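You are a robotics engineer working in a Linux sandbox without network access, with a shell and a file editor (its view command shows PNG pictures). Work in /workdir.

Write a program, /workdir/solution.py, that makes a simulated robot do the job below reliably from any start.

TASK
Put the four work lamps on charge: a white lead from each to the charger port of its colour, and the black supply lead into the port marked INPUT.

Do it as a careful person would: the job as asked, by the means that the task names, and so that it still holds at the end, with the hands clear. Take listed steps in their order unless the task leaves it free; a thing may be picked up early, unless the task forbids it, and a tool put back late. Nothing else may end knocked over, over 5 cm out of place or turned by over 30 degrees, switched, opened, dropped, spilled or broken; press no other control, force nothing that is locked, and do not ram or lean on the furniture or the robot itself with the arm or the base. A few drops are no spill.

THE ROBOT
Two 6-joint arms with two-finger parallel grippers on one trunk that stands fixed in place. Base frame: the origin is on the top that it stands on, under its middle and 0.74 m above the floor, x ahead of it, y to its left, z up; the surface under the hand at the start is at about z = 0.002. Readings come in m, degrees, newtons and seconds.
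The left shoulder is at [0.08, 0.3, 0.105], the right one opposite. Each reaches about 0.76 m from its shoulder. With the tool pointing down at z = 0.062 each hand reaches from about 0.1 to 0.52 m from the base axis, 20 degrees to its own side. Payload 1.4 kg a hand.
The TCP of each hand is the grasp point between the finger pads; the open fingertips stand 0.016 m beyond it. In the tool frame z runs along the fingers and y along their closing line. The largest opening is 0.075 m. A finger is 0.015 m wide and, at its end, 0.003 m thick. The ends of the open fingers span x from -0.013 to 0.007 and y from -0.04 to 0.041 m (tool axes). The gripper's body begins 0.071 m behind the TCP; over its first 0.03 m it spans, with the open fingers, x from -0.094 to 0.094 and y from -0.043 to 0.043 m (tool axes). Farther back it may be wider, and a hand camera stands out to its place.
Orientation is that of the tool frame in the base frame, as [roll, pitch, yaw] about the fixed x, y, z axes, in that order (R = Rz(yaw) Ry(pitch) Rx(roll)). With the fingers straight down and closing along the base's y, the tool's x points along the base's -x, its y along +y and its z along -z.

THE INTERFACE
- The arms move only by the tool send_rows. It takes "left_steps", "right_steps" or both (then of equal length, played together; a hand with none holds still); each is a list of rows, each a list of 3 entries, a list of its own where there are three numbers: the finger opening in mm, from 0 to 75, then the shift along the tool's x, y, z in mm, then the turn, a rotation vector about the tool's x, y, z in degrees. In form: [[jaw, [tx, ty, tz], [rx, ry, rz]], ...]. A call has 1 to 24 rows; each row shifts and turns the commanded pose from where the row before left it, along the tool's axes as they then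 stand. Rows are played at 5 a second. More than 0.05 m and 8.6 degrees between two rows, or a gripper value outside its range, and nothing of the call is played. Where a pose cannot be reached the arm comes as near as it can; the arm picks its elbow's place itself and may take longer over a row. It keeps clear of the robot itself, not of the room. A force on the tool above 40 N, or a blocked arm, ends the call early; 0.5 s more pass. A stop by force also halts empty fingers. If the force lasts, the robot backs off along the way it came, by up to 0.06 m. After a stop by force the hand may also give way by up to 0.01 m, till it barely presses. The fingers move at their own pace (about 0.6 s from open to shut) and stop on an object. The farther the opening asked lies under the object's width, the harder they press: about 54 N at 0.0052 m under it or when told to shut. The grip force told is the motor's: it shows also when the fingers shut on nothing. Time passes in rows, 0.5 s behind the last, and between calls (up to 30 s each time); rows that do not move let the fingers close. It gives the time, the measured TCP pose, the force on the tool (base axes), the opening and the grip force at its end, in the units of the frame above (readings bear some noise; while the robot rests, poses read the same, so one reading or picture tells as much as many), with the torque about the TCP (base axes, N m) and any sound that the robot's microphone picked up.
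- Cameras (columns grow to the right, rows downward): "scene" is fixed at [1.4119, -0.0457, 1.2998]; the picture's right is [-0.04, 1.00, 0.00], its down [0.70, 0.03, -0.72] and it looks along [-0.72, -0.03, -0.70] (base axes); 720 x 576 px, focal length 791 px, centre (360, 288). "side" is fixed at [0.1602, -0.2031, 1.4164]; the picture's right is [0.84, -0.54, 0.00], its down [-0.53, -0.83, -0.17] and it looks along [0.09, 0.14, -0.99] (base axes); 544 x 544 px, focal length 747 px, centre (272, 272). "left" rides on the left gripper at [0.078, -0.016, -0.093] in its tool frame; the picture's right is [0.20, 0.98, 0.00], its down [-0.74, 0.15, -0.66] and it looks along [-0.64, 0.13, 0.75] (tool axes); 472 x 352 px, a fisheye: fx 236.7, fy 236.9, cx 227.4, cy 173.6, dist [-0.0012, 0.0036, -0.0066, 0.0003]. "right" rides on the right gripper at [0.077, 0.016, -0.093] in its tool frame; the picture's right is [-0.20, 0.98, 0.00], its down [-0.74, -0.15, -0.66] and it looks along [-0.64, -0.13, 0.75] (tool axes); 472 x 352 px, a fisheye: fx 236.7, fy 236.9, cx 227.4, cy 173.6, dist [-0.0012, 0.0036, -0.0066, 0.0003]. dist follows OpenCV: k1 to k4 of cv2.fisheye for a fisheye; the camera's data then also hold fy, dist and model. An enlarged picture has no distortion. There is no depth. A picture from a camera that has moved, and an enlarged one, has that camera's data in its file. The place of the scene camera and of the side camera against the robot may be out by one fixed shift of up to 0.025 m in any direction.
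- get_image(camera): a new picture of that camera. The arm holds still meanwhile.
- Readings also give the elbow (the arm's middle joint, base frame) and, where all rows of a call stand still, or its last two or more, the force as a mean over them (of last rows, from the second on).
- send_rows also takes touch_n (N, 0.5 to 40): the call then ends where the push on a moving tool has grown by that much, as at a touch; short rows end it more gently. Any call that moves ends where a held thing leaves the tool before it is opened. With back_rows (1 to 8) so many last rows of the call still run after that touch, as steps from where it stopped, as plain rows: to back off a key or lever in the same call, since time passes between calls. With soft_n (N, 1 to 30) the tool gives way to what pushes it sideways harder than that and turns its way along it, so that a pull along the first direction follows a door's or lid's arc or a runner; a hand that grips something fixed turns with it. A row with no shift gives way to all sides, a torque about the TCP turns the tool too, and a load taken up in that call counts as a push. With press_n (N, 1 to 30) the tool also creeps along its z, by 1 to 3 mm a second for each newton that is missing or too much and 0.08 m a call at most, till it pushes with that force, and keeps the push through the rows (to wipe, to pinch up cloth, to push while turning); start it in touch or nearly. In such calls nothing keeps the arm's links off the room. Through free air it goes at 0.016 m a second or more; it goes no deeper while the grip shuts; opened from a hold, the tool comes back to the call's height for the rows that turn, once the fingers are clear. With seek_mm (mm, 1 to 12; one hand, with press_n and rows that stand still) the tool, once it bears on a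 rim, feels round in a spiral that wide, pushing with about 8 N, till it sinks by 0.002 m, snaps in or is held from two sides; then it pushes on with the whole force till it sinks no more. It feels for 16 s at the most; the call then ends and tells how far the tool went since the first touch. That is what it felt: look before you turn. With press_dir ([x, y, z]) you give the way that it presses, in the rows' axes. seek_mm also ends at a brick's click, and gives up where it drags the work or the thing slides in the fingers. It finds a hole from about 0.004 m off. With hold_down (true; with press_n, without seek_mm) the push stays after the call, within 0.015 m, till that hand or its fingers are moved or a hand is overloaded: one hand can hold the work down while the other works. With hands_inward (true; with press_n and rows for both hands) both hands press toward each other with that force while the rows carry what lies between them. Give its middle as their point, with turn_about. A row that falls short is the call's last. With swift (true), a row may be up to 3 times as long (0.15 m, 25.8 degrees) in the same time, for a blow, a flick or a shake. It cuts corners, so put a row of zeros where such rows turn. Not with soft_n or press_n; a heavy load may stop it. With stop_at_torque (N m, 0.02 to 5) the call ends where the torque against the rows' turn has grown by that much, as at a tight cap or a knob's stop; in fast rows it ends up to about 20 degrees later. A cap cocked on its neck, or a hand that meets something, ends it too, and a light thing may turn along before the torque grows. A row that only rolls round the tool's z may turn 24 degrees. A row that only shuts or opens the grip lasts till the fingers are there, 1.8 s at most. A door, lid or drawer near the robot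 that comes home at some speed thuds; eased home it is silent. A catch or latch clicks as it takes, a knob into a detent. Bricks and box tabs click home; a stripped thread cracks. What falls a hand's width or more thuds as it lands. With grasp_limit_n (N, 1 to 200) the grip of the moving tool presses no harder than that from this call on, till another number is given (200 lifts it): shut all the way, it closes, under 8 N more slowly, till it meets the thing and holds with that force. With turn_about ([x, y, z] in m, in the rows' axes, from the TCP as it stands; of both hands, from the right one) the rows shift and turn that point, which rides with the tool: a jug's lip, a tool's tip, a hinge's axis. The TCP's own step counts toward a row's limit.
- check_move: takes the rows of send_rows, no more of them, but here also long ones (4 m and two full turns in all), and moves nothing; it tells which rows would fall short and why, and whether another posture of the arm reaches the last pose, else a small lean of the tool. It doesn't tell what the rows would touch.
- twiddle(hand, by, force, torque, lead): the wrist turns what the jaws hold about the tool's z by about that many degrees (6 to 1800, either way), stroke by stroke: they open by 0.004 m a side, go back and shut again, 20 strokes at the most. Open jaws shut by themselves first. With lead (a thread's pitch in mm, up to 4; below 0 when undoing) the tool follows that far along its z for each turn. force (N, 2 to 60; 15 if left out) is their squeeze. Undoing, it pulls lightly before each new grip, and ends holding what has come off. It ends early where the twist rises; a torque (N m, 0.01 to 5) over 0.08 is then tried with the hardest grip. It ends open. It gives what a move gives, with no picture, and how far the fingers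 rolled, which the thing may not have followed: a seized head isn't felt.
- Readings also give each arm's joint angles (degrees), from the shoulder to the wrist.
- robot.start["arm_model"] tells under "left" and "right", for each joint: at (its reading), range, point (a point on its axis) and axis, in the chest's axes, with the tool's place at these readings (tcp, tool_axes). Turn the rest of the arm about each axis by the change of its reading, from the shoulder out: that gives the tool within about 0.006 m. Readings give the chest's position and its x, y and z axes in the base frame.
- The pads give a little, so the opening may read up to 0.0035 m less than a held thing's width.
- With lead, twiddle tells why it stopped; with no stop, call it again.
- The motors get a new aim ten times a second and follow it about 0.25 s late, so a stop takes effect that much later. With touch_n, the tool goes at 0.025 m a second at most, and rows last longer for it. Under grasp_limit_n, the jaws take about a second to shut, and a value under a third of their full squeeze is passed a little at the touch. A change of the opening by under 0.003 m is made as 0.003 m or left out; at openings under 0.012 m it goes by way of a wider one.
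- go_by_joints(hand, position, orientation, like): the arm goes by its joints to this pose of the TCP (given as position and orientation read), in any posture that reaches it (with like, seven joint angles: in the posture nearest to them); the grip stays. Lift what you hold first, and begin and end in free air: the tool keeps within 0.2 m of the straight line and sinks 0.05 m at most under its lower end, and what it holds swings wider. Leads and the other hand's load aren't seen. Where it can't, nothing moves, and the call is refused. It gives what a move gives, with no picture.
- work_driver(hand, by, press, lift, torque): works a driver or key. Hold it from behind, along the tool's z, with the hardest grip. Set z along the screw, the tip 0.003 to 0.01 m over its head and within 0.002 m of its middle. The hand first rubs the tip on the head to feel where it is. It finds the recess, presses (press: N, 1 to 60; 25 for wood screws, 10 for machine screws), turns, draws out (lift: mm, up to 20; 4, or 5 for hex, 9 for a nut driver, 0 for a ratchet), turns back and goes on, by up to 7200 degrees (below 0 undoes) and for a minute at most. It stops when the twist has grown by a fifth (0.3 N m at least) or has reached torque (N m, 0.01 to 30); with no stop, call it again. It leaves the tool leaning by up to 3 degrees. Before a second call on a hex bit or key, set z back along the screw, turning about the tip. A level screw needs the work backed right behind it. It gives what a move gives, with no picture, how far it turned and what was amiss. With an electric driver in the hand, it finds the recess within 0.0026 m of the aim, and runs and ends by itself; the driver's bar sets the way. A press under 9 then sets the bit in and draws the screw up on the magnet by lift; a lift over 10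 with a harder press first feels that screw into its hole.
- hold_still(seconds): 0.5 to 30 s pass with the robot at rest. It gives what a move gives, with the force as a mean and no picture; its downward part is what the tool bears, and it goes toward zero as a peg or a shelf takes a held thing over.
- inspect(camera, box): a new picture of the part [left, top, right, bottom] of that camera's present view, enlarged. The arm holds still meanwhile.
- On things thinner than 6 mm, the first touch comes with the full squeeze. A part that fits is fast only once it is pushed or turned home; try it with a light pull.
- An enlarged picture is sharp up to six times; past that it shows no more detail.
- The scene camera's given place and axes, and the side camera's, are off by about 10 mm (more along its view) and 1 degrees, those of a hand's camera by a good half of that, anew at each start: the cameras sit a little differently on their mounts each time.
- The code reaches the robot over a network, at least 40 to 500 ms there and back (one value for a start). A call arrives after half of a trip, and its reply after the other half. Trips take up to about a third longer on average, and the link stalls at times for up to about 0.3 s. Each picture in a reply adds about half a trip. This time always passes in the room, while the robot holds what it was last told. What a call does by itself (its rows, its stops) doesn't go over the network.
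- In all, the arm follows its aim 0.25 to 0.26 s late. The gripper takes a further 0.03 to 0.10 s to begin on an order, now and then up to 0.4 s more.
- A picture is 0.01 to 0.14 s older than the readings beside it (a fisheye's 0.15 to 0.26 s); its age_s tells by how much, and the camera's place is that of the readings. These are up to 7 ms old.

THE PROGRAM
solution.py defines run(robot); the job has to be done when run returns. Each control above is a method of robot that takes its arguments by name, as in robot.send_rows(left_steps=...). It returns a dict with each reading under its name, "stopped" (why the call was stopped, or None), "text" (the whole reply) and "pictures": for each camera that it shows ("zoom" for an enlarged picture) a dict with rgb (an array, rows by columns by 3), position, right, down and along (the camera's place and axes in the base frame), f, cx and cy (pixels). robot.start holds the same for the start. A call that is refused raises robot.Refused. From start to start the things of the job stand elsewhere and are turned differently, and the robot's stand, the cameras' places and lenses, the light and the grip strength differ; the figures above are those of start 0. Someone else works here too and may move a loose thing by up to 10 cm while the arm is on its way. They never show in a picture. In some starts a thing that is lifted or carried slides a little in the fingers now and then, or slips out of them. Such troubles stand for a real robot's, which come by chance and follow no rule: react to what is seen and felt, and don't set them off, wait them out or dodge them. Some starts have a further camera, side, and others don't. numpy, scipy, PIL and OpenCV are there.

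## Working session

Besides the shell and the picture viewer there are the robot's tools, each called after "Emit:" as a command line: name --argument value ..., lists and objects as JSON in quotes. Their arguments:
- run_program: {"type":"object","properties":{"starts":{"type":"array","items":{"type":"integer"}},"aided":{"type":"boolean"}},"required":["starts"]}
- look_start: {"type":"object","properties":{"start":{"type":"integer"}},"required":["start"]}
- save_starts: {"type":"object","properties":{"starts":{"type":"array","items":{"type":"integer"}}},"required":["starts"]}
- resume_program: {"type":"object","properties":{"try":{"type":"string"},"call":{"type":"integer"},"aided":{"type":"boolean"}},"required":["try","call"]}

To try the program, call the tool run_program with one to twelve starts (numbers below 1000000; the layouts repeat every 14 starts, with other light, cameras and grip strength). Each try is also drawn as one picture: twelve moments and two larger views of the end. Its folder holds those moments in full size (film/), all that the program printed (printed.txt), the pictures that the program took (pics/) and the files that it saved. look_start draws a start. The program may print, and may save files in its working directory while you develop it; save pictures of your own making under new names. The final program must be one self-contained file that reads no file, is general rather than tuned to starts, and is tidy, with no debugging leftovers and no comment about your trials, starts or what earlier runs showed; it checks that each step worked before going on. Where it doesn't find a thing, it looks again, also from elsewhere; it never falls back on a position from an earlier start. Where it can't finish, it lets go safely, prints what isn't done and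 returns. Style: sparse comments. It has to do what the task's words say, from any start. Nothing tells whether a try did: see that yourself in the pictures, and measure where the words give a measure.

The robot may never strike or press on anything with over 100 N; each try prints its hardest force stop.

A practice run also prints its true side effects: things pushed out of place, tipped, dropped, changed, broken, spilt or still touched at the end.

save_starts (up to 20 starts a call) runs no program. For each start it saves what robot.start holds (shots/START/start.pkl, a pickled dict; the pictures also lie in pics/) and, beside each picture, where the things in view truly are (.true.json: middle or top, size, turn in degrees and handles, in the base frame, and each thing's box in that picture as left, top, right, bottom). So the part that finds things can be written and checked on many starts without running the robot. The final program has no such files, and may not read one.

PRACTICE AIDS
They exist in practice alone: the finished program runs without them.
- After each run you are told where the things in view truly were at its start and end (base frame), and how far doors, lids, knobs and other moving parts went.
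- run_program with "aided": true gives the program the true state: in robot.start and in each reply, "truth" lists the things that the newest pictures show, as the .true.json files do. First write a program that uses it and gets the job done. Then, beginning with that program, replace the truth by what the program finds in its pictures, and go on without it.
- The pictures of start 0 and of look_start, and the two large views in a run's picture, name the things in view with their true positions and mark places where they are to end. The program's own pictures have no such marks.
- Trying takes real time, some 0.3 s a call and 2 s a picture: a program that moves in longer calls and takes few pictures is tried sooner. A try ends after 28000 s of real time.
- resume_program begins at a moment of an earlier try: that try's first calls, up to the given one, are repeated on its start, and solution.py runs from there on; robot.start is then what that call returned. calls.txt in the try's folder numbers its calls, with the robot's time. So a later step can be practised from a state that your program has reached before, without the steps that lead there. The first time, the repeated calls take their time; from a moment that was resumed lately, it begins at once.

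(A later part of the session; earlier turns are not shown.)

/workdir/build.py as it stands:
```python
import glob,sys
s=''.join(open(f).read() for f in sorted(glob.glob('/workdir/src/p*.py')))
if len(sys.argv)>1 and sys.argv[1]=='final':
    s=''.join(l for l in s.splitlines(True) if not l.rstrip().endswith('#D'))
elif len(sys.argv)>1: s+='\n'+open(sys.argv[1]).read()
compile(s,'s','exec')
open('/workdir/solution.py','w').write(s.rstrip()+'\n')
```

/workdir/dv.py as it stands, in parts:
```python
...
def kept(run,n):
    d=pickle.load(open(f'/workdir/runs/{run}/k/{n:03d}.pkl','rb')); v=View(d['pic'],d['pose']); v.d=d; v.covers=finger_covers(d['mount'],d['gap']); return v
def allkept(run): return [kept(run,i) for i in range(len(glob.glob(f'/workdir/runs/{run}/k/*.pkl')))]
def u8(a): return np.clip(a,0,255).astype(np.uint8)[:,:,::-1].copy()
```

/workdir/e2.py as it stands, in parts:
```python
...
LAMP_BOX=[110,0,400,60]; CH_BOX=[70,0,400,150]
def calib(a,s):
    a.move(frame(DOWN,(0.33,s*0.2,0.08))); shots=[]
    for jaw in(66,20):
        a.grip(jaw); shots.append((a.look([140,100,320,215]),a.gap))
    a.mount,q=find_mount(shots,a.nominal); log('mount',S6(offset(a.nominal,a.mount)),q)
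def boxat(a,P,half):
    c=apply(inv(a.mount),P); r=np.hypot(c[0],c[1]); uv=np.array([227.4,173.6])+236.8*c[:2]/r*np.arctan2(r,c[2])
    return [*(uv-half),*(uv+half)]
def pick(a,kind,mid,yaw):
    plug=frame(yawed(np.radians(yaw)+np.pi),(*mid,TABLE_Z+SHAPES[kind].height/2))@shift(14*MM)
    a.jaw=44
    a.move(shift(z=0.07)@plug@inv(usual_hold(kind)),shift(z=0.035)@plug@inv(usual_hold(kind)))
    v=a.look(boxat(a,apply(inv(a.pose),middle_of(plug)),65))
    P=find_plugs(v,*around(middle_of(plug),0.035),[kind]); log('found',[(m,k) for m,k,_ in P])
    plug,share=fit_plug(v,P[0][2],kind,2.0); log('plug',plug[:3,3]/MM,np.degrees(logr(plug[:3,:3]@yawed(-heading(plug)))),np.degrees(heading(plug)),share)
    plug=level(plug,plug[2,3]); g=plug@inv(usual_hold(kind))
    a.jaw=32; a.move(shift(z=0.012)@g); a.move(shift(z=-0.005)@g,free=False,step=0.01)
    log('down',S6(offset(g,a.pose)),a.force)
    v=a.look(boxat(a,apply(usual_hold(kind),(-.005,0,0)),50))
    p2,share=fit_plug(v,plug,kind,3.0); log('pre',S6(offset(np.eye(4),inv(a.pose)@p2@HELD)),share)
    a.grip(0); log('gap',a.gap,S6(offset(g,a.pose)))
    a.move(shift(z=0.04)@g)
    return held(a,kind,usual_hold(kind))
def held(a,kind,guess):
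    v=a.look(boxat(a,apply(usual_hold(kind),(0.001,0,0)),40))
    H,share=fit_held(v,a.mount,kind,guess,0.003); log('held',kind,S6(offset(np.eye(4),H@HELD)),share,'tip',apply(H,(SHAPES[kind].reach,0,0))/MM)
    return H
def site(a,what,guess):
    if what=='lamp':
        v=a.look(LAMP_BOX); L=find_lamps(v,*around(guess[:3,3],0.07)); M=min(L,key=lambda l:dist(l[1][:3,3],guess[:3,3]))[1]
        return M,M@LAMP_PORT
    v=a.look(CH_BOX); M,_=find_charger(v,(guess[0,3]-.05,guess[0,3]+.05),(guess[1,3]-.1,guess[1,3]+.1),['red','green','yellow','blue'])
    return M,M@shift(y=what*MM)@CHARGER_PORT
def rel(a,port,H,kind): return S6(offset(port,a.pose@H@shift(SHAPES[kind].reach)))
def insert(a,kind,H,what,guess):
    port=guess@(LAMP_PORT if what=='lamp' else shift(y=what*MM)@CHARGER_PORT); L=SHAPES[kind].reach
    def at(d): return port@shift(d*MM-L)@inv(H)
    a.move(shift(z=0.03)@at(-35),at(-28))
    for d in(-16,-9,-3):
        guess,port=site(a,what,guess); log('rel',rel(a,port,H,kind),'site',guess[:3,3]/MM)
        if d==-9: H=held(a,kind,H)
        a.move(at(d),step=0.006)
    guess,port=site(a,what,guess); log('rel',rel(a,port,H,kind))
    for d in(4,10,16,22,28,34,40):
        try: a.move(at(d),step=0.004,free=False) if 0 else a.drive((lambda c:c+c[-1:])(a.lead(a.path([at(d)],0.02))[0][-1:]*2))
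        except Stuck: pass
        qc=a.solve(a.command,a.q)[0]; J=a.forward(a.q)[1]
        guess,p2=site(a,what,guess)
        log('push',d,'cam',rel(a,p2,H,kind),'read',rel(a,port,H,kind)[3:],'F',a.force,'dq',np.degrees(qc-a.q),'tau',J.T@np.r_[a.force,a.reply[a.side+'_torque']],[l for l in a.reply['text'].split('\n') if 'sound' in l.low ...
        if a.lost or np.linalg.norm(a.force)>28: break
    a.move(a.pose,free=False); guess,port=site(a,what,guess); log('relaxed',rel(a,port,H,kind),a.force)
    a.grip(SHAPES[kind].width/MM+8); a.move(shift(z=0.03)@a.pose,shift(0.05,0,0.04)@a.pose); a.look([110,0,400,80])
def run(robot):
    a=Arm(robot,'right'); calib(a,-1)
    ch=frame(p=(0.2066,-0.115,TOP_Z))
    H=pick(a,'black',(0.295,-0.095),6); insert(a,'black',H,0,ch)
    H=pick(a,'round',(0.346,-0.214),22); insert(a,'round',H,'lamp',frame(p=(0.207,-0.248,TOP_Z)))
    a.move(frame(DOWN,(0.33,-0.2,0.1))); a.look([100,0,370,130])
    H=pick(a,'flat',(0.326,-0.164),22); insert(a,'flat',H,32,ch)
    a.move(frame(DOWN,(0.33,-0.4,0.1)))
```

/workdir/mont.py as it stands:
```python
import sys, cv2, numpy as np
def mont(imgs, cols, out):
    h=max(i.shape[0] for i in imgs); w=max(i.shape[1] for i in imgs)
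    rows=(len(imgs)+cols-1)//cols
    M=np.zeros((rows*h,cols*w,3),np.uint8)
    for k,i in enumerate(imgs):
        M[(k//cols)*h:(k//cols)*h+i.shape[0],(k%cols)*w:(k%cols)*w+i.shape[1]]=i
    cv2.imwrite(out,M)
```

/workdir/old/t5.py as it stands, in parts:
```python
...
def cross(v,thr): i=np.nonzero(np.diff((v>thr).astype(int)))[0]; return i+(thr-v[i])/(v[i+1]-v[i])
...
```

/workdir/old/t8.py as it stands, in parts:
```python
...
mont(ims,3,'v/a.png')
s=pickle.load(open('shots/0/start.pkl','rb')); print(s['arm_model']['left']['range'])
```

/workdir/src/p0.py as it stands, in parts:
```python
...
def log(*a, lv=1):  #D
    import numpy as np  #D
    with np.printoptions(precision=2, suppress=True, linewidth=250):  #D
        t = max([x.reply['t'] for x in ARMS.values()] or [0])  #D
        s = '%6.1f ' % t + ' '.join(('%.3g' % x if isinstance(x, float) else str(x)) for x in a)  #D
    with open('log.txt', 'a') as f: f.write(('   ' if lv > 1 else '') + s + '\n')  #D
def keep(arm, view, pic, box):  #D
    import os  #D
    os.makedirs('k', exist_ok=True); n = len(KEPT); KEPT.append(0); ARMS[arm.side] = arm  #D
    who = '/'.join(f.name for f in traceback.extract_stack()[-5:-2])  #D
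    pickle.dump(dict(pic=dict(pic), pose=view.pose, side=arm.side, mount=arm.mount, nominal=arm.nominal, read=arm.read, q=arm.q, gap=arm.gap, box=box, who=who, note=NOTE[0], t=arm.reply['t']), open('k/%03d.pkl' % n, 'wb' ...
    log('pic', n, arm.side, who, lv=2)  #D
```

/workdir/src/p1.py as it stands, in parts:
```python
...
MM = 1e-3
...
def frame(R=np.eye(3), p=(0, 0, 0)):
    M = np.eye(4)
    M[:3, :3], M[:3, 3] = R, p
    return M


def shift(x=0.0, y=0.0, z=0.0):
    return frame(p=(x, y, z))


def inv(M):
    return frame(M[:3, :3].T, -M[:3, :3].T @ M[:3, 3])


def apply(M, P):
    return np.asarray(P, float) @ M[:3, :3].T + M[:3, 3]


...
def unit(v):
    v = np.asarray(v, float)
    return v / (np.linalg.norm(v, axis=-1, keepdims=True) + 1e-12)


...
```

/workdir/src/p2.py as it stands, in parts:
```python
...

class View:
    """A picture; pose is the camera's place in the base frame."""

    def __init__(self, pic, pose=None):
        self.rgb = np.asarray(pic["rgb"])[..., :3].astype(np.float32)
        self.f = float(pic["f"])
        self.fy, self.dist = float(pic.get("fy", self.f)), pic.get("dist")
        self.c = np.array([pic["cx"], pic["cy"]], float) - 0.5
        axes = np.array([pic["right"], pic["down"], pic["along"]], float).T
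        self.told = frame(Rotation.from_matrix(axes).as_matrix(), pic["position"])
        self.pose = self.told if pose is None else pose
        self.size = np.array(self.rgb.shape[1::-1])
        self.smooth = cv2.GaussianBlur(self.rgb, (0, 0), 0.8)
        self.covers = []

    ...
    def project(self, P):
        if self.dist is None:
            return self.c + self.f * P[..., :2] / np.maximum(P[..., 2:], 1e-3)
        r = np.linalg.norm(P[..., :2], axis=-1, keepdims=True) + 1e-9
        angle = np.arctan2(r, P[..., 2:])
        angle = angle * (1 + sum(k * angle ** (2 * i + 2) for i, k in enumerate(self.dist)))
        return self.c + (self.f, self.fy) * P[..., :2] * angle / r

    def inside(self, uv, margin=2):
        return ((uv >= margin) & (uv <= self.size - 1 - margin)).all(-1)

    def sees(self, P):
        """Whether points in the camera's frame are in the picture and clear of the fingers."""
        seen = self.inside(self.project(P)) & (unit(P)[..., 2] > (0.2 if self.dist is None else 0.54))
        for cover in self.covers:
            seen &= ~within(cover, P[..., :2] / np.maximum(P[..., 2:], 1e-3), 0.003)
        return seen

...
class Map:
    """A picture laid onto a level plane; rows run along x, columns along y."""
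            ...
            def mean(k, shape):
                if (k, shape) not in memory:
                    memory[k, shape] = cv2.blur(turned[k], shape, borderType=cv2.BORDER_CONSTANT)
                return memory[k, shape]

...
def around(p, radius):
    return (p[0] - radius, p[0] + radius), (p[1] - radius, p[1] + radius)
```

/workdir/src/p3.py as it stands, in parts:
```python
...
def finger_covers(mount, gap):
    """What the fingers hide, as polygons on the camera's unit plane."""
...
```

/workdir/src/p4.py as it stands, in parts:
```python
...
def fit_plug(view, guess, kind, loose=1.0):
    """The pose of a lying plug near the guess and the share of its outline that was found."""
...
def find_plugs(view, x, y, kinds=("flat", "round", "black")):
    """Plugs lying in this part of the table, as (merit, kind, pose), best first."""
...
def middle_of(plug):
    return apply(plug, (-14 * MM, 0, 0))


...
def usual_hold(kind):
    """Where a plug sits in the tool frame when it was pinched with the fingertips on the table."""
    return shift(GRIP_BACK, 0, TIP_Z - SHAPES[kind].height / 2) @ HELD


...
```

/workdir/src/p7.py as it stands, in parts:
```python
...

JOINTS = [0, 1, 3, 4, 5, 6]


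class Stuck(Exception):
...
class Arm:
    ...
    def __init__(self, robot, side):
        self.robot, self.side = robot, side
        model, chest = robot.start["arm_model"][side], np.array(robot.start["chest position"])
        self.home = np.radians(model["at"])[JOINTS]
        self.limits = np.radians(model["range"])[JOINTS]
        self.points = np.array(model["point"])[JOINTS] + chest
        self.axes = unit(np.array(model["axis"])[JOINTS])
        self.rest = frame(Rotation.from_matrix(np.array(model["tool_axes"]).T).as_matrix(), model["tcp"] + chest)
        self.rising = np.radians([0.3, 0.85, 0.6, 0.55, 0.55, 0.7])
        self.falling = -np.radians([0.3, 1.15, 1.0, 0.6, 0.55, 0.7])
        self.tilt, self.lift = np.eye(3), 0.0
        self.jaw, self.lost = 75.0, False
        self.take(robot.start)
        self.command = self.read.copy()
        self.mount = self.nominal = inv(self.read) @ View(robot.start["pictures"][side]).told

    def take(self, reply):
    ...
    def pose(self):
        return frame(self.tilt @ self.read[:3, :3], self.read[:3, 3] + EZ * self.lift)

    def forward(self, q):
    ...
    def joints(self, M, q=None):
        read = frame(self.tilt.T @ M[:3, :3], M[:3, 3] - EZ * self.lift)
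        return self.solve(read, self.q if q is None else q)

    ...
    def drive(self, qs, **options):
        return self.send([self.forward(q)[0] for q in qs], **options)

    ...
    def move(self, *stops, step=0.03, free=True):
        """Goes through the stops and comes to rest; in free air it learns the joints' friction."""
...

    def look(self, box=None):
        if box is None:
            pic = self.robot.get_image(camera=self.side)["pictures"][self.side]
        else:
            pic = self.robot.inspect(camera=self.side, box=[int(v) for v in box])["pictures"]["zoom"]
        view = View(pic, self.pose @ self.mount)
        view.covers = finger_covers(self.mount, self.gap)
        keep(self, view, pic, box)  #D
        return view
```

View /workdir/v/a.png

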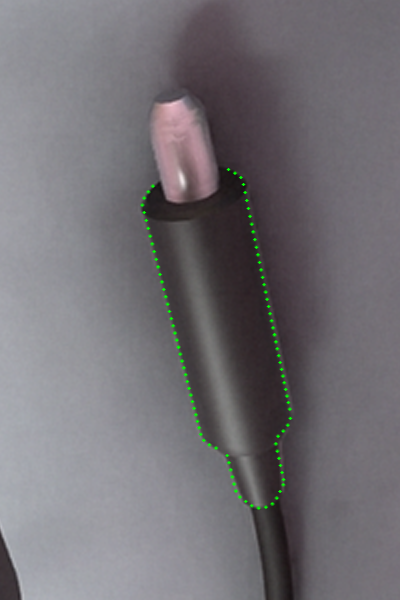

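```bash
cd /workdir; python - <<'E'
s=open('e2.py').read()
s=s.replace("""    P=find_plugs(v,*around(middle_of(plug),0.035),[kind]); log('found',[(m,k) for m,k,_ in P])
    plug,share=fit_plug(v,P[0][2],kind,2.0)""","""    P=max([fit_plug(v,plug@shift(x,y),kind) for x in(-.006,0,.006) for y in(-.008,-.004,0,.004,.008)],key=lambda p:p[1])
    plug,share=fit_plug(v,P[0],kind,2.0)""")
open('e2.py','w').write(s)
E
python build.py e2.py
```

```text
(no output)
```

Emit:
run_program --starts '[2]'

```text
start 2: the program crashed; ended at 53 s after 51 calls; force stops 0; side effects: charge lead2 round is still touched; picture: runs/012_start2/film.png
truly, at the start (base frame, m): white lead middle [0.391, -0.332, 0.004]; white flat plug middle [0.283, -0.324, 0.007], turned 100.0 degrees; white round plug middle [0.292, -0.377, 0.007], turned 100.0 degrees; white lead middle [0.434, -0.149, 0.004]; white flat plug middle [0.326, -0.164, 0.007], turned 112.0 degrees; white round plug middle [0.346, -0.214, 0.007], turned 112.0 degrees; white lead middle [0.455, 0.071, 0.004]; white flat plug middle [0.351, 0.04, 0.007], turned 92.0 degrees; white round plug middle [0.348, 0.094, 0.007], turned 92.0 degrees; white lead middle [0.382, 0.21, 0.004]; white flat plug middle [0.273, 0.203, 0.007], turned 79.0 degrees; white round plug middle [0.283, 0.256, 0.007], turned 79.0 degrees; black supply lead middle [0.348, -0.025, 0.004]; black round plug middle [0.295, -0.095, 0.007], turned 96.0 degrees; lantern deck middle [0.382, 0.468, 0.028], turned 82.0 degrees; led board middle [0.211, 0.382, 0.043], turned 90.0 degrees
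truly, at the end (base frame, m): white lead middle [0.391, -0.332, 0.004]; white flat plug middle [0.283, -0.324, 0.007], turned 100.0 degrees; white round plug middle [0.292, -0.377, 0.007], turned 100.0 degrees; white lead middle [0.413, -0.196, 0.011]; white flat plug middle [0.326, -0.164, 0.007], turned 112.0 degrees; white round plug middle [0.294, -0.245, 0.031], turned 91.0 degrees; white lead middle [0.455, 0.071, 0.004]; white flat plug middle [0.351, 0.04, 0.007], turned 92.0 degrees; white round plug middle [0.348, 0.094, 0.007], turned 92.0 degrees; white lead middle [0.382, 0.21, 0.004]; white flat plug middle [0.273, 0.203, 0.007], turned 79.0 degrees; white round plug middle [0.283, 0.256, 0.007], turned 79.0 degrees; black supply lead middle [0.324, -0.046, 0.009]; black round plug middle [0.24, -0.115, 0.028], turned 89.0 degrees; yellow work lamp middle [0.207, -0.249, 0.028], turned 87.0 degrees; red work lamp middle [0.189, -0.376, 0.028], turned 88.0 degrees
Traceback (most recent call last):
  File "solution.py", line 846, in run
    H=pick(a,'round',(0.346,-0.214),22); insert(a,'round',H,'lamp',frame(p=(0.207,-0.248,TOP_Z)))
                                         ~~~~~~^^^^^^^^^^^^^^^^^^^^^^^^^^^^^^^^^^^^^^^^^^^^^^^^^^
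  File "solution.py", line 829, in insert
    guess,port=site(a,what,guess); log('rel',rel(a,port,H,kind),'site',guess[:3,3]/MM)
               ~~~~^^^^^^^^^^^^^^
  File "solution.py", line 819, in site
    v=a.look(LAMP_BOX); L=find_lamps(v,*around(guess[:3,3],0.07)); M=min(L,key=lambda l:dist(l[1][:3,3],guess[:3,3]))[1]
                                                                     ~~~^^^^^^^^^^^^^^^^^^^^^^^^^^^^^^^^^^^^^^^^^^^^^
ValueError: min() iterable argument is empty
```

```bash
cd /workdir; grep -v "^   " runs/012_start2/log.txt | sed 's/  */ /g' | cut -c1-260; cat > vw.py <<'E'
from dv import *
run=sys.argv[1]; ns=[int(x) for x in sys.argv[2].split(',')]; cols=int(sys.argv[3]) if len(sys.argv)>3 else 4
ims=[]
for n in ns:
    im=u8(kept(run,n).rgb); cv2.putText(im,str(n),(4,16),0,.6,(0,255,0),2); ims.append(im)
mont(ims,cols,'/workdir/v/a.png')
E
ls runs/012_start2/k | tail -1; python vw.py 012_start2 3,4,6,7,14,17,20,21
```

```text
 13.5 down [-0.3 -0.2 0.03 -0.93 1.12 -4.15] [1.1 0.7 4.6]
 13.5 pre [ 0.18 3.79 0.36 17.82 -1.72 11.53] 0.967
 15.1 gap 0.0084 [-1. -0.5 0.13 -2.26 3.4 -3.85]
 16.7 held black [ 0. 5.95 0.23 20.01 0.12 9.17] 0.679 tip [29.45 0.16 8.18]
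 18.8 rel [ 0.64 1.68 0.05 -29.61 1.7 -0.33] site [ 206.39 -114.4 56.73]
 20.7 rel [ 0.03 0.22 -0.32 -16.71 0.26 0.79] site [ 206.42 -114.49 56.32]
 20.7 held black [-0.01 7.34 0.26 19.68 0.08 9.9 ] 0.62 tip [29.1 0.12 8.69]
 22.6 rel [ -0.19 0.16 0.02 -10.49 -0.63 0.24] site [ 206.41 -114.43 56.47]
 24.3 rel [ 0.03 -0.17 0.08 -2.28 0. 0.2 ]
 25.6 push 4 cam [ 0.09 0.86 0.04 1.14 -0.04 -0.3 ] read [ 1.4 -0.27 -0.4 ] F [5.2 2.7 0.2] dq [ 0.41 -0.96 0.72 -0.24 0.02 0.59] tau [-0.41 -0.34 -1.84 -1.32 0.19 0.06] []
 27.0 push 10 cam [-0.02 1.77 -0.3 2.78 -0.05 -0.31] read [ 4.05 -0.15 -0.22] F [ 6.6 2.1 -0.7] dq [ 0.72 -0.77 0.67 1.65 -1.52 0.66] tau [-0.79 -0.21 -1.88 -1.53 0.47 0.04] []
 28.4 push 16 cam [-0.14 3.01 -0.35 3.34 -0.05 -0.33] read [ 5.11 0.06 -0.48] F [7.7 0.8 0.3] dq [ 0.96 -0.7 0.71 2.37 -2.25 0.98] tau [-1.2 -0.44 -2.09 -1.5 0.72 -0.04] []
 29.7 push 22 cam [-0.05 4.14 -0.46 3.74 -0.05 -0.41] read [ 5.97 0.33 -0.58] F [8.4 1.4 0.4] dq [ 1.26 -0.77 0.89 2.92 -3.02 1.25] tau [-1.19 -0.51 -2.39 -1.71 0.74 -0.04] []
 31.0 push 28 cam [ 0.06 5.58 -0.63 3.75 -0.06 -0.49] read [ 6.37 0.41 -0.6 ] F [9.9 1.2 0.6] dq [ 1.42 -0.79 1.07 3.54 -4.09 1.42] tau [-1.5 -0.55 -2.66 -1.87 0.96 -0.07] []
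 32.4 push 34 cam [ 0.01 7.05 -0.78 3.72 -0.08 -0.58] read [ 6.61 0.53 -0.87] F [11.7 0.5 0.5] dq [ 1.66 -0.64 1. 4.42 -5.12 1.61] tau [-1.98 -0.57 -2.87 -2.06 1.24 -0.07] []
 33.8 push 40 cam [ 0.27 8.27 -0.93 3.65 -0.09 -0.64] read [ 6.79 0.51 -1.03] F [11.3 -1. -0.2] dq [ 1.9 -0.8 1.22 5.02 -6.16 1.87] tau [-2.1 -0.34 -2.26 -1.73 1.42 -0.21] []
 35.6 relaxed [ 0.27 8.3 -0.93 3.63 -0.09 -0.65] [-0.1 -0.9 0.5]
 41.3 plug [ 331.74 -217.33 6.99] [-2.32 3.53 0.03] -158 0.944
 46.9 down [ 0. 0.1 -0.3 1.66 0.85 0.09] [-2.7 -2.1 2.8]
 46.9 pre [-0.23 4.69 0.65 16. -0.79 8.85] 0.873
 48.4 gap 0.0084 [-0.1 -0.2 -0.2 0.65 0.66 0.49]
 49.9 held round [-0.03 5.81 0.19 15.42 -0.1 11.28] 0.676 tip [24.87 -0.07 10.32]
022.pkl
```

View /workdir/v/a.png

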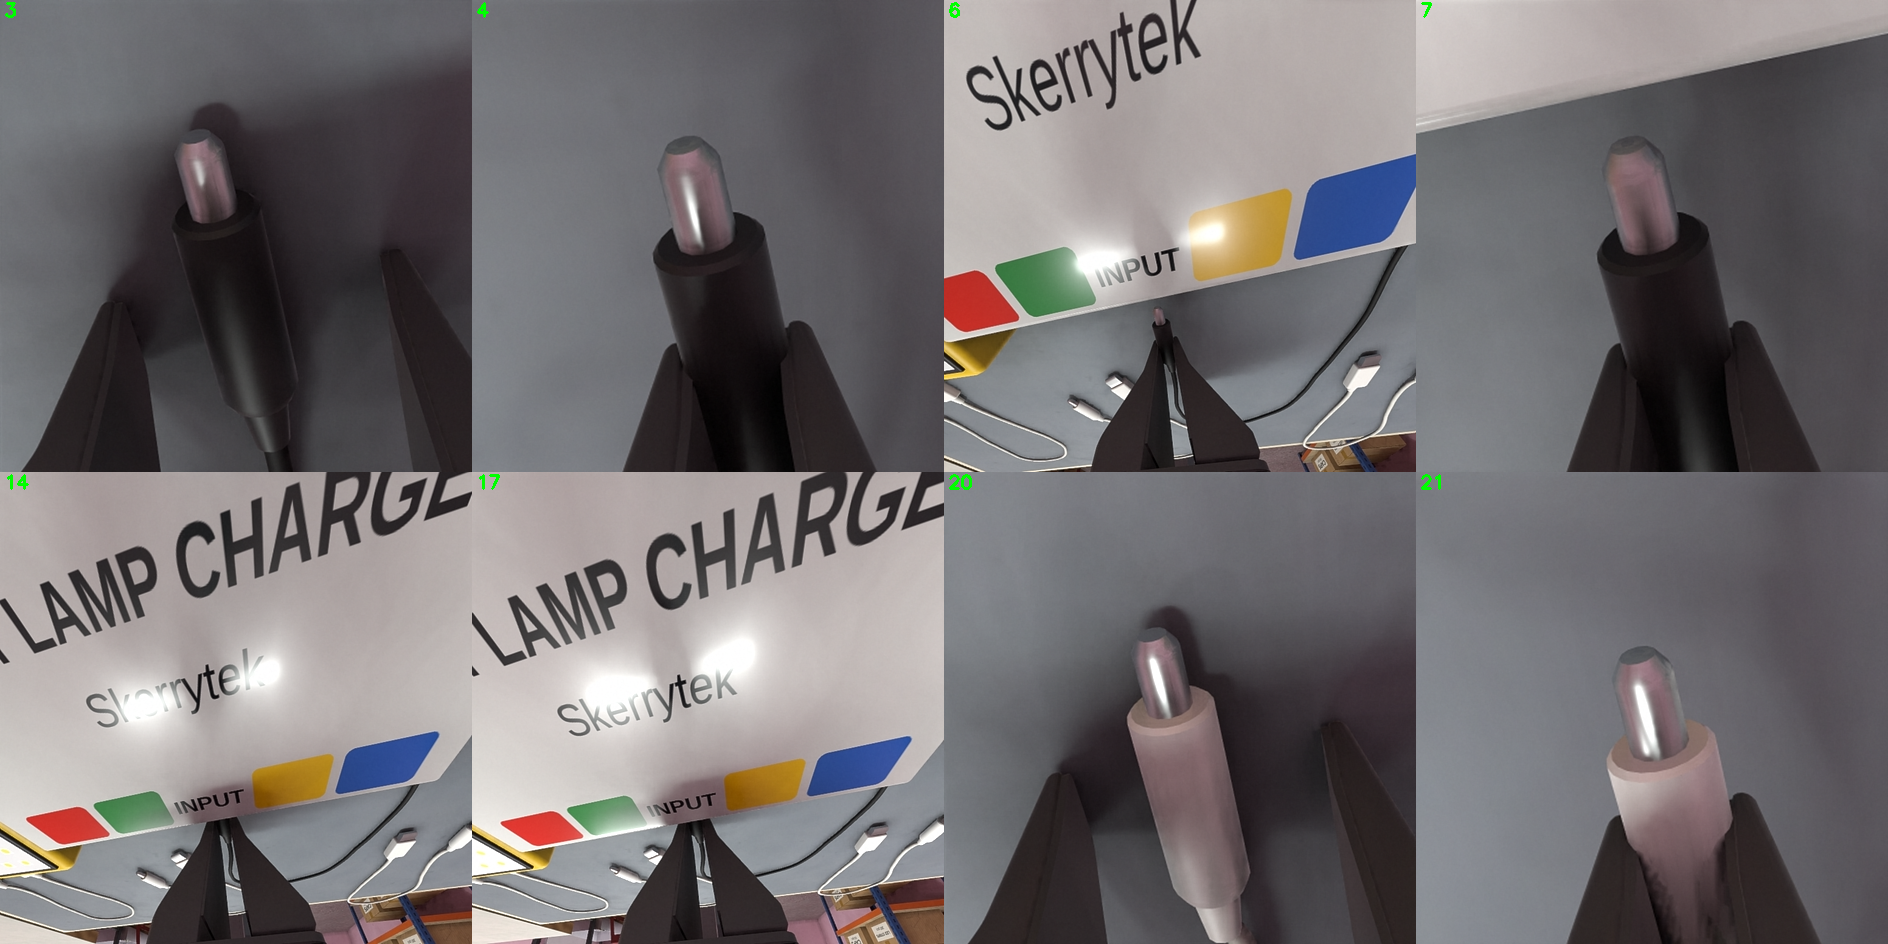

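```bash
cd /workdir; cat > t19.py <<'E'
from dv import *
v=kept('012_start2',22)
top=Map(v,*around((0.207,-0.248),0.07),.054,.0003)
mont([u8(v.rgb),u8(top.rgb*top.seen[...,None])],2,'v/a.png')
E
python t19.py
```

```text
(no output)
```

View /workdir/v/a.png

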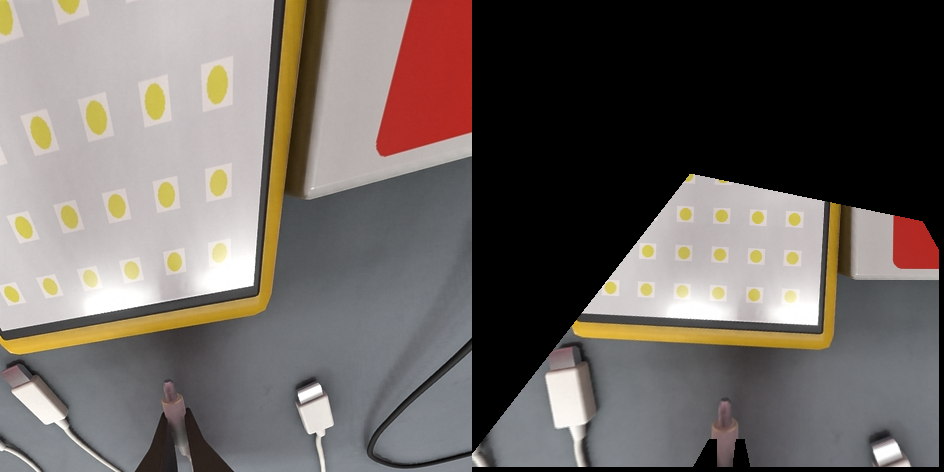

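```bash
cd /workdir; cat > t19.py <<'E'
from dv import *
seen={}
for run in('012_start2','009_start2'):
    for v in allkept(run):
        if v.d['box'] is not None: seen[tuple(int(x) for x in v.d['box'])]=v
def und(uv):
    d=(np.array(uv,float)-[227.4,173.6])/236.8; r=np.linalg.norm(d,axis=-1,keepdims=True); return d/r*np.tan(np.minimum(r,1.3))
for b,v in seen.items():
    lo=-(v.c+.5)/v.f; hi=(472-v.c-.5)/v.f
    c=und([(b[0],b[1]),(b[2],b[1]),(b[0],b[3]),(b[2],b[3])])
    print(b,round(v.f),'ctr',((lo+hi)/2).round(3).tolist(),'half',round(236/v.f,3),'| pred',((c.min(0)+c.max(0))/2).round(3).tolist(),((c.max(0)-c.min(0))/2).round(3).tolist())
for s in range(0,14,3):
    p=pickle.load(open(f'shots/{s}/start.pkl','rb'))['pictures']['left']; print({k:p[k] for k in('f','fy','cx','cy','dist')},p['rgb'].shape)
E
python t19.py
```

```text
(140, 100, 320, 215) 570 ctr [0.014, -0.076] half 0.414 | pred [0.013, -0.077] [0.414, 0.263]
(166, 50, 296, 180) 757 ctr [0.018, -0.283] half 0.312 | pred [0.018, -0.283] [0.312, 0.311]
(178, 78, 278, 178) 1039 ctr [0.003, -0.208] half 0.227 | pred [0.003, -0.208] [0.227, 0.227]
(186, 79, 266, 159) 1294 ctr [-0.006, -0.244] half 0.182 | pred [-0.006, -0.245] [0.18, 0.182]
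(70, 0, 400, 150) 212 ctr [0.085, -0.651] half 1.115 | pred [0.081, -0.655] [1.103, 0.537]
(110, 0, 400, 80) 250 ctr [0.256, -0.811] half 0.943 | pred [0.25, -0.825] [0.934, 0.366]
(169, 53, 299, 183) 760 ctr [0.034, -0.269] half 0.31 | pred [0.033, -0.269] [0.31, 0.31]
(110, 0, 400, 60) 250 ctr [0.256, -0.863] half 0.943 | pred [0.25, -0.882] [0.934, 0.309]
(0, 0, 472, 352) 110 ctr [0.002, 0.002] half 2.145 | pred [0.266, 0.057] [2.419, 1.901]
(20, 0, 452, 200) 110 ctr [0.002, 0.002] half 2.145 | pred [0.175, -0.701] [1.853, 0.866]
{'f': 236.7, 'fy': 236.9, 'cx': 227.4, 'cy': 173.6, 'dist': array([-0.  ,  0.  , -0.01,  0.  ])} (352, 472, 3)
{'f': 236.7, 'fy': 236.9, 'cx': 227.4, 'cy': 173.6, 'dist': array([-0.  ,  0.  , -0.01,  0.  ])} (352, 472, 3)
{'f': 236.7, 'fy': 236.9, 'cx': 227.4, 'cy': 173.6, 'dist': array([-0.  ,  0.  , -0.01,  0.  ])} (352, 472, 3)
{'f': 236.7, 'fy': 236.9, 'cx': 227.4, 'cy': 173.6, 'dist': array([-0.  ,  0.  , -0.01,  0.  ])} (352, 472, 3)
{'f': 236.7, 'fy': 236.9, 'cx': 227.4, 'cy': 173.6, 'dist': array([-0.  ,  0.  , -0.01,  0.  ])} (352, 472, 3)
```

```bash
cd /workdir; python - <<'E'
s=open('src/p7.py').read()
a=s.index('    def look(self')
s=s[:a]+'''    def look(self, points):
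        """An enlarged picture that shows these points of the base frame, as far as the camera can."""
        camera = self.pose @ self.mount
        box = self.lens.box(apply(inv(camera), points))
        pic = self.robot.inspect(camera=self.side, box=box)["pictures"]["zoom"]
        view = View(pic, camera)
        view.covers = finger_covers(self.mount, self.gap)
        keep(self, view, pic, box)  #D
        return view


'''
s=s.replace('''        self.mount = self.nominal = inv(self.read) @ View(robot.start["pictures"][side]).told
''','''        self.lens = Lens(robot.start["pictures"][side])
        self.mount = self.nominal = inv(self.read) @ told_pose(robot.start["pictures"][side])
''')
s=s.replace('JOINTS = [0, 1, 3, 4, 5, 6]\n','JOINTS = [0, 1, 3, 4, 5, 6]\nSTIFFNESS = np.array([80, 80, 80, 10, 10, 10.0])\n')
open('src/p7.py','w').write(s)
s=open('src/p2.py').read()
s=s.replace('''class View:
    """A picture; pose is the camera's place in the base frame."""

    def __init__(self, pic, pose=None):''','''def told_pose(pic):
    axes = np.array([pic["right"], pic["down"], pic["along"]], float).T
    return frame(Rotation.from_matrix(axes).as_matrix(), pic["position"])


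class Lens:
    """Chooses boxes in a fisheye picture; an enlargement shows the square round a box's undistorted corners."""

    def __init__(self, pic):
        rows, cols = np.shape(pic["rgb"])[:2]
        u, half, top, tall = np.meshgrid(np.arange(40, cols - 39, 6), np.arange(30, cols // 2, 5),
                                         np.arange(0, rows // 2, 6), (0.25, 0.6, 1.0))
        boxes = np.stack([u - half, top, u + half, top + 2 * half * tall], -1).reshape(-1, 4).astype(int)
        d = (boxes[:, [[0, 1], [2, 1], [0, 3], [2, 3]]] - (pic["cx"], pic["cy"])) / pic["f"]
        angle = np.linalg.norm(d, axis=-1, keepdims=True) + 1e-9
        valid = (angle.max((1, 2)) < 1.04) & (boxes[:, 0] >= 0) & (boxes[:, 2] <= cols) & (boxes[:, 3] <= rows)
        flat = (d / angle * np.tan(angle))[valid]
        self.boxes, self.middle = boxes[valid], (flat.max(1) + flat.min(1)) / 2
        self.half = (flat.max(1) - flat.min(1)).max(1) / 2

    def box(self, P):
        flat = P[:, :2] / np.maximum(P[:, 2:], 0.3 * np.linalg.norm(P, axis=1, keepdims=True))
        beyond = np.abs(flat - self.middle[:, None]).max(-1) - 0.97 * self.half[:, None]
        return self.boxes[np.argmin(self.half + 12 * np.clip(beyond, 0, None).mean(1))].tolist()


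class View:
    """An enlarged picture; pose is the camera's place in the base frame."""

    def __init__(self, pic, pose):''')
s=s.replace('''        self.fy, self.dist = float(pic.get("fy", self.f)), pic.get("dist")
''','').replace('''        axes = np.array([pic["right"], pic["down"], pic["along"]], float).T
        self.told = frame(Rotation.from_matrix(axes).as_matrix(), pic["position"])
        self.pose = self.told if pose is None else pose
''','''        self.pose = pose
''')
a=s.index('        if self.dist is None:'); b=s.index('    def inside')
s=s[:a]+'        return self.c + self.f * P[..., :2] / np.maximum(P[..., 2:], 1e-3)\n\n'+s[b:]
s=s.replace("seen = self.inside(self.project(P)) & (unit(P)[..., 2] > (0.2 if self.dist is None else 0.54))","seen = self.inside(self.project(P)) & (P[..., 2] > 0.01)")
open('src/p2.py','w').write(s)
s=open('src/p1.py').read()
s+='''def patch(M, x, y, z=0.0):
    """Corners of a rectangle of a frame, given by its ranges in mm."""
    return apply(M, np.array([(a, b, z) for a in x for b in y]) * MM)


'''
open('src/p1.py','w').write(s)
s=open('e2.py').read()
s=s.replace("a.look([140,100,320,215])","a.look(patch(a.pose,(-25,18),(-48,48),10))")
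s=s.replace("a.look(boxat(a,apply(inv(a.pose),middle_of(plug)),65))","a.look(patch(plug,(-55,28),(-30,30)))")
s=s.replace("a.look(boxat(a,apply(usual_hold(kind),(-.005,0,0)),50))","a.look(patch(plug,(-38,16),(-15,15)))")
s=s.replace("a.look(boxat(a,apply(usual_hold(kind),(0.001,0,0)),40))","a.look(patch(a.pose@usual_hold(kind),(-20,18),(-14,14)))")
s=s.replace("a.look(LAMP_BOX)","a.look(patch(guess,(-34,34),(-44,44)))").replace("a.look(CH_BOX)","a.look(patch(guess,(-14,14),(max(-84,what-84),min(84,what+84))))")
s=s.replace("a.look([110,0,400,80])","a.look(patch(port,(-40,30),(-30,30)))").replace("a.look([100,0,370,130])","a.look(patch(np.eye(4),(220,420),(-350,-50)))")
a=s.index("    for d in(4,10,16"); b=s.index("    a.move(a.pose,free=False)")
s=s[:a]+'''    a.move(at(7),step=0.004,free=False)
    n=port[:3,0]
    for F in(2,4,6,8,10,12,15,18,21,24,27):
        d=rel(a,port,H,kind)[3]
        q=a.joints(at(d+1))[0]; M,J=a.forward(q); tip=(M@H)[:3,3]-M[:3,3]; f=F*(a.tilt.T@n)
        tau=J.T@np.r_[f,np.cross(tip,f)]
        cmd=q+(a.rising+a.falling)/2+tau/STIFFNESS
        a.drive([cmd]*3)
        guess,p2=site(a,what,guess); c=rel(a,p2,H,kind)
        log('push',F,'cam',c,'read',rel(a,port,H,kind)[3:],'F',a.force,'dq',np.degrees(a.q-q),[k for k in a.reply if 'sound' in k or 'heard' in k],a.reply['text'][-80:] if 'click' in a.reply['text'] else '')
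        if a.lost or c[3]>8.5 and what!='lamp' or c[3]>9.3: break
    a.drive([a.q+(a.rising+a.falling)/2]*2)
'''+s[b:]
open('e2.py','w').write(s)
E
python build.py e2.py; cat > t19.py <<'E'
from dv import *
import time
t=time.time();L=Lens(pickle.load(open('shots/0/start.pkl','rb'))['pictures']['right']); print(len(L.boxes),time.time()-t)
v=kept('012_start2',22); print(L.box(apply(inv(v.pose),patch(shift(.207,-.248,.054),(-34,34),(-44,44)))),time.time()-t)
print(L.box(apply(inv(v.d['mount']),patch(np.eye(4),(-25,18),(-48,48),10))),L.box(apply(inv(v.d['mount']),patch(usual_hold('flat'),(-20,18),(-14,14)))))
E
python t19.py
```

```text
96448 0.20598673820495605
[16, 48, 436, 153] 0.23901867866516113
[142, 84, 322, 129] [186, 108, 266, 128]
```

Emit:
run_program --starts '[2]'

```text
start 2: the program crashed; ended at 78 s after 84 calls; force stops 0; side effects: charge lead2 round is still touched; picture: runs/013_start2/film.png
truly, at the start (base frame, m): white lead middle [0.391, -0.332, 0.004]; white flat plug middle [0.283, -0.324, 0.007], turned 100.0 degrees; white round plug middle [0.292, -0.377, 0.007], turned 100.0 degrees; white lead middle [0.434, -0.149, 0.004]; white flat plug middle [0.326, -0.164, 0.007], turned 112.0 degrees; white round plug middle [0.346, -0.214, 0.007], turned 112.0 degrees; white lead middle [0.455, 0.071, 0.004]; white flat plug middle [0.351, 0.04, 0.007], turned 92.0 degrees; white round plug middle [0.348, 0.094, 0.007], turned 92.0 degrees; white lead middle [0.382, 0.21, 0.004]; white flat plug middle [0.273, 0.203, 0.007], turned 79.0 degrees; white round plug middle [0.283, 0.256, 0.007], turned 79.0 degrees; black supply lead middle [0.348, -0.025, 0.004]; black round plug middle [0.295, -0.095, 0.007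], turned 96.0 degrees; lantern deck middle [0.382, 0.468, 0.028], turned 82.0 degrees; led board middle [0.211, 0.382, 0.043], turned 90.0 degrees
truly, at the end (base frame, m): white lead middle [0.391, -0.332, 0.004]; white flat plug middle [0.283, -0.324, 0.007], turned 100.0 degrees; white round plug middle [0.292, -0.377, 0.007], turned 100.0 degrees; white lead middle [0.424, -0.222, 0.028]; white flat plug middle [0.321, -0.165, 0.007], turned 78.0 degrees; white round plug middle [0.329, -0.236, 0.061], turned 92.0 degrees; white lead middle [0.455, 0.071, 0.004]; white flat plug middle [0.351, 0.04, 0.007], turned 92.0 degrees; white round plug middle [0.348, 0.094, 0.007], turned 92.0 degrees; white lead middle [0.382, 0.21, 0.004]; white flat plug middle [0.273, 0.203, 0.007], turned 79.0 degrees; white round plug middle [0.283, 0.256, 0.007], turned 79.0 degrees; black supply lead middle [0.321, -0.046, 0.009]; black round plug middle [0.233, -0.115, 0.029], turned 90.0 degrees; yellow work lamp middle [0.279, -0.239, 0.039], turned 94.0 degrees; lantern deck middle [0.382, 0.468, 0.028], turned 82.0 degrees
Traceback (most recent call last):
  File "solution.py", line 876, in run
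    H=pick(a,'round',(0.346,-0.214),22); insert(a,'round',H,'lamp',frame(p=(0.207,-0.248,TOP_Z)))
                                         ~~~~~~^^^^^^^^^^^^^^^^^^^^^^^^^^^^^^^^^^^^^^^^^^^^^^^^^^
  File "solution.py", line 870, in insert
    a.move(a.pose,free=False); guess,port=site(a,what,guess); log('relaxed',rel(a,port,H,kind),a.force)
                                          ~~~~^^^^^^^^^^^^^^
  File "solution.py", line 844, in site
    v=a.look(patch(guess,(-34,34),(-44,44))); L=find_lamps(v,*around(guess[:3,3],0.07)); M=min(L,key=lambda l:dist(l[1][:3,3],guess[:3,3]))[1]
                                                                                           ~~~^^^^^^^^^^^^^^^^^^^^^^^^^^^^^^^^^^^^^^^^^^^^^
ValueError: min() iterable argument is empty
```

```bash
cd /workdir; grep -v "^   " runs/013_start2/log.txt | sed 's/  */ /g' | cut -c1-260; tail -12 runs/013_start2/calls.txt | cut -c1-250; ls runs/013_start2/k | tail -1
```

```text
 13.0 down [-0.5 -0.1 0.06 -0.38 1.68 -3.67] [3. 2.2 4.7]
 13.0 pre [ 0.39 3.53 0.19 17.56 -1.82 11.51] 0.959
 14.4 gap 0.0087 [-0.9 -0.3 0.15 -1.91 2.94 -3.57]
 15.9 held black [ 0.06 5.93 0.27 19.44 0.16 9.52] 0.582 tip [28.89 0.2 8.53]
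 18.1 rel [ 0.67 1.47 -0.07 -30.09 1.76 -0.53] site [ 206.46 -114.25 56.82]
 20.1 rel [ 0.07 -0.06 -0.22 -15.54 0.24 0.64] site [ 206.92 -114.79 56.47]
 20.1 held black [ 0.09 7.18 0.09 19.13 0.11 10.28] 0.564 tip [28.55 0.13 9.09]
 22.1 rel [ -0.16 -0.12 0.06 -10.98 0.09 0.1 ] site [ 206.38 -114.25 56.57]
 23.9 rel [ 0.22 -0. 0. -0.73 1.06 -0.63]
 26.8 push 2 cam [ 0.31 1.19 0.01 1.61 0.03 -0.61] read [ 2.83 0.99 -0.36] F [-0.9 -1.3 -2.3] dq [ 0.28 -0.42 0.39 -0.26 0.73 0.23] [] 
 28.2 push 4 cam [ 0.27 0.96 0.01 2.4 0.03 -0.52] read [ 4.92 1.1 -0.33] F [ 2.7 0.7 -2.9] dq [ 0.34 -0.25 0.27 0.04 0.53 0.11] [] 
 29.6 push 6 cam [ 0.2 0.59 0.02 3.81 0.02 -0.59] read [ 6.8 1.15 -0.39] F [ 5. 0.4 -1.8] dq [ 0.15 0.1 -0.01 0.25 0.24 -0.16] [] 
 30.9 push 8 cam [ 0.15 0.33 -0.01 4.81 -0. -0.62] read [ 8.38 1.34 -0.24] F [9.4 1.9 0. ] dq [-0.14 0.36 -0.22 0.43 -0.12 -0.43] [] 
 32.3 push 10 cam [ 0.12 0.11 -0.02 5.74 0.03 -0.63] read [ 9.95 1.61 -0.13] F [11.4 1.1 -0.2] dq [-0.25 0.63 -0.46 0.68 -0.26 -0.63] [] 
 33.8 push 12 cam [ 0.19 -0.57 0.06 9.72 0.05 -0.71] read [14.09 1.88 -0.1 ] F [13. 2.4 -1.2] dq [-0.18 0.79 -0.5 1.14 -0.65 -0.62] ['heard'] 
 36.6 relaxed [ 0.19 -0.55 0.08 9.71 0.04 -0.72] [0.4 2.3 1.4]
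 42.2 plug [ 331.59 -217.37 7.42] [-2.32 3.33 0.03] -159 0.898
 46.8 down [ 0. -0.1 0.02 2.68 1.44 0.32] [-1.2 0.1 1.8]
 46.8 pre [ 0.16 4.85 0.48 14.91 -2.6 8.64] 0.864
 48.4 gap 0.0084 [-0.1 -0.3 0.02 1.79 1.52 0.62]
 50.0 held round [-0.03 6.28 0.31 14.06 0. 11.06] 0.725 tip [23.51 0.05 10.02]
 52.5 rel [ 0.49 1.05 2.96 -27.93 -2.6 -0.93] site [ 207.27 -248.13 55.46]
 54.5 rel [ 0.04 0.01 0.04 -15.81 0.21 0.64] site [ 207.55 -248. 55.49]
 54.5 held round [ 0.03 6.38 0.98 13.99 -0.04 11.16] 0.725 tip [23.43 0.12 10.11]
 56.5 rel [ -0.09 0.74 -0.18 -11.41 -0.29 0.26] site [ 206.99 -247.62 55.43]
 58.3 rel [ 0.13 0.23 0.25 -4.2 0.09 0.51]
 61.4 push 2 cam [-0.06 0.94 0.47 1.76 -0.15 0.45] read [4.26 0.34 0.55] F [-2.5 -1.5 -0.7] dq [ 0.07 -0.79 0.47 -0.12 0.01 -0.2 ] [] 
 62.8 push 4 cam [ 0.57 -3.62 2.87 2.82 -0.18 0.43] read [18.32 3.48 2.04] F [ 2.4 -1.9 1.4] dq [-0.13 -0.22 0.23 2.78 -0.26 -0.45] [] 
 64.2 push 6 cam [ 0.11 -2.25 -2.21 4.84 -0.21 0.38] read [30.17 0.27 0.5 ] F [10. -1.1 0.9] dq [ 0.29 0.63 -0.07 2.25 -0.6 -0.02] [] 
 65.5 push 8 cam [ 0.03 0.32 -2.21 5.01 -0.21 0.26] read [31.39 0.32 -0.04] F [11.3 -1.3 0.8] dq [-0.09 0.58 -0.32 0.29 -0.16 -0.44] [] 
 66.9 push 10 cam [ 0.05 0.48 -2.21 5.02 -0.22 0.23] read [31.79 0.4 0.05] F [12.4 -1.6 0.8] dq [-0.07 0.79 -0.5 0.28 -0.07 -0.52] [] 
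 68.3 push 12 cam [ 0.02 0.67 -2.25 5.03 -0.22 0.23] read [32.26 0.58 0. ] F [16. -1.1 -0.2] dq [-0.11 0.65 -0.4 0.23 -0.04 -0.46] [] 
 69.7 push 15 cam [-0.02 0.82 -2.27 5.08 -0.23 0.17] read [33.04 1.02 -0.01] F [17. -2. 0.] dq [-0.2 0.55 -0.32 0.24 -0.05 -0.56] [] 
 70.7 push 18 cam [-0.03 0.92 -2.31 5.07 -0.23 0.2 ] read [33.34 1.13 -0.01] F [18.7 -2.8 -1.2] dq [-0.27 0.66 -0.39 0.21 -0.05 -0.62] [] 
 71.7 push 21 cam [-0.03 0.92 -2.31 5.08 -0.23 0.19] read [33.44 1.14 -0.02] F [18.1 -2.8 0. ] dq [-0.29 0.7 -0.43 0.2 -0.06 -0.64] [] 
 72.7 push 24 cam [-0.02 0.93 -2.31 5.09 -0.23 0.18] read [33.44 1.14 -0.02] F [17.8 -2.4 0.4] dq [-0.3 0.73 -0.44 0.19 -0.06 -0.65] [] 
 73.7 push 27 cam [-0.01 0.94 -2.3 5.09 -0.23 0.18] read [33.44 1.14 -0.02] F [18.9 -3.1 -0.3] dq [-0.3 0.73 -0.44 0.19 -0.06 -0.65] [] 
73 69.7 s inspect
74 70.7 s send_rows
75 70.8 s inspect
76 71.7 s send_rows
77 71.8 s inspect
78 72.7 s send_rows
79 72.8 s inspect
80 73.7 s send_rows
81 73.8 s inspect
82 75.9 s send_rows
83 77.4 s send_rows
84 77.5 s inspect
037.pkl
```

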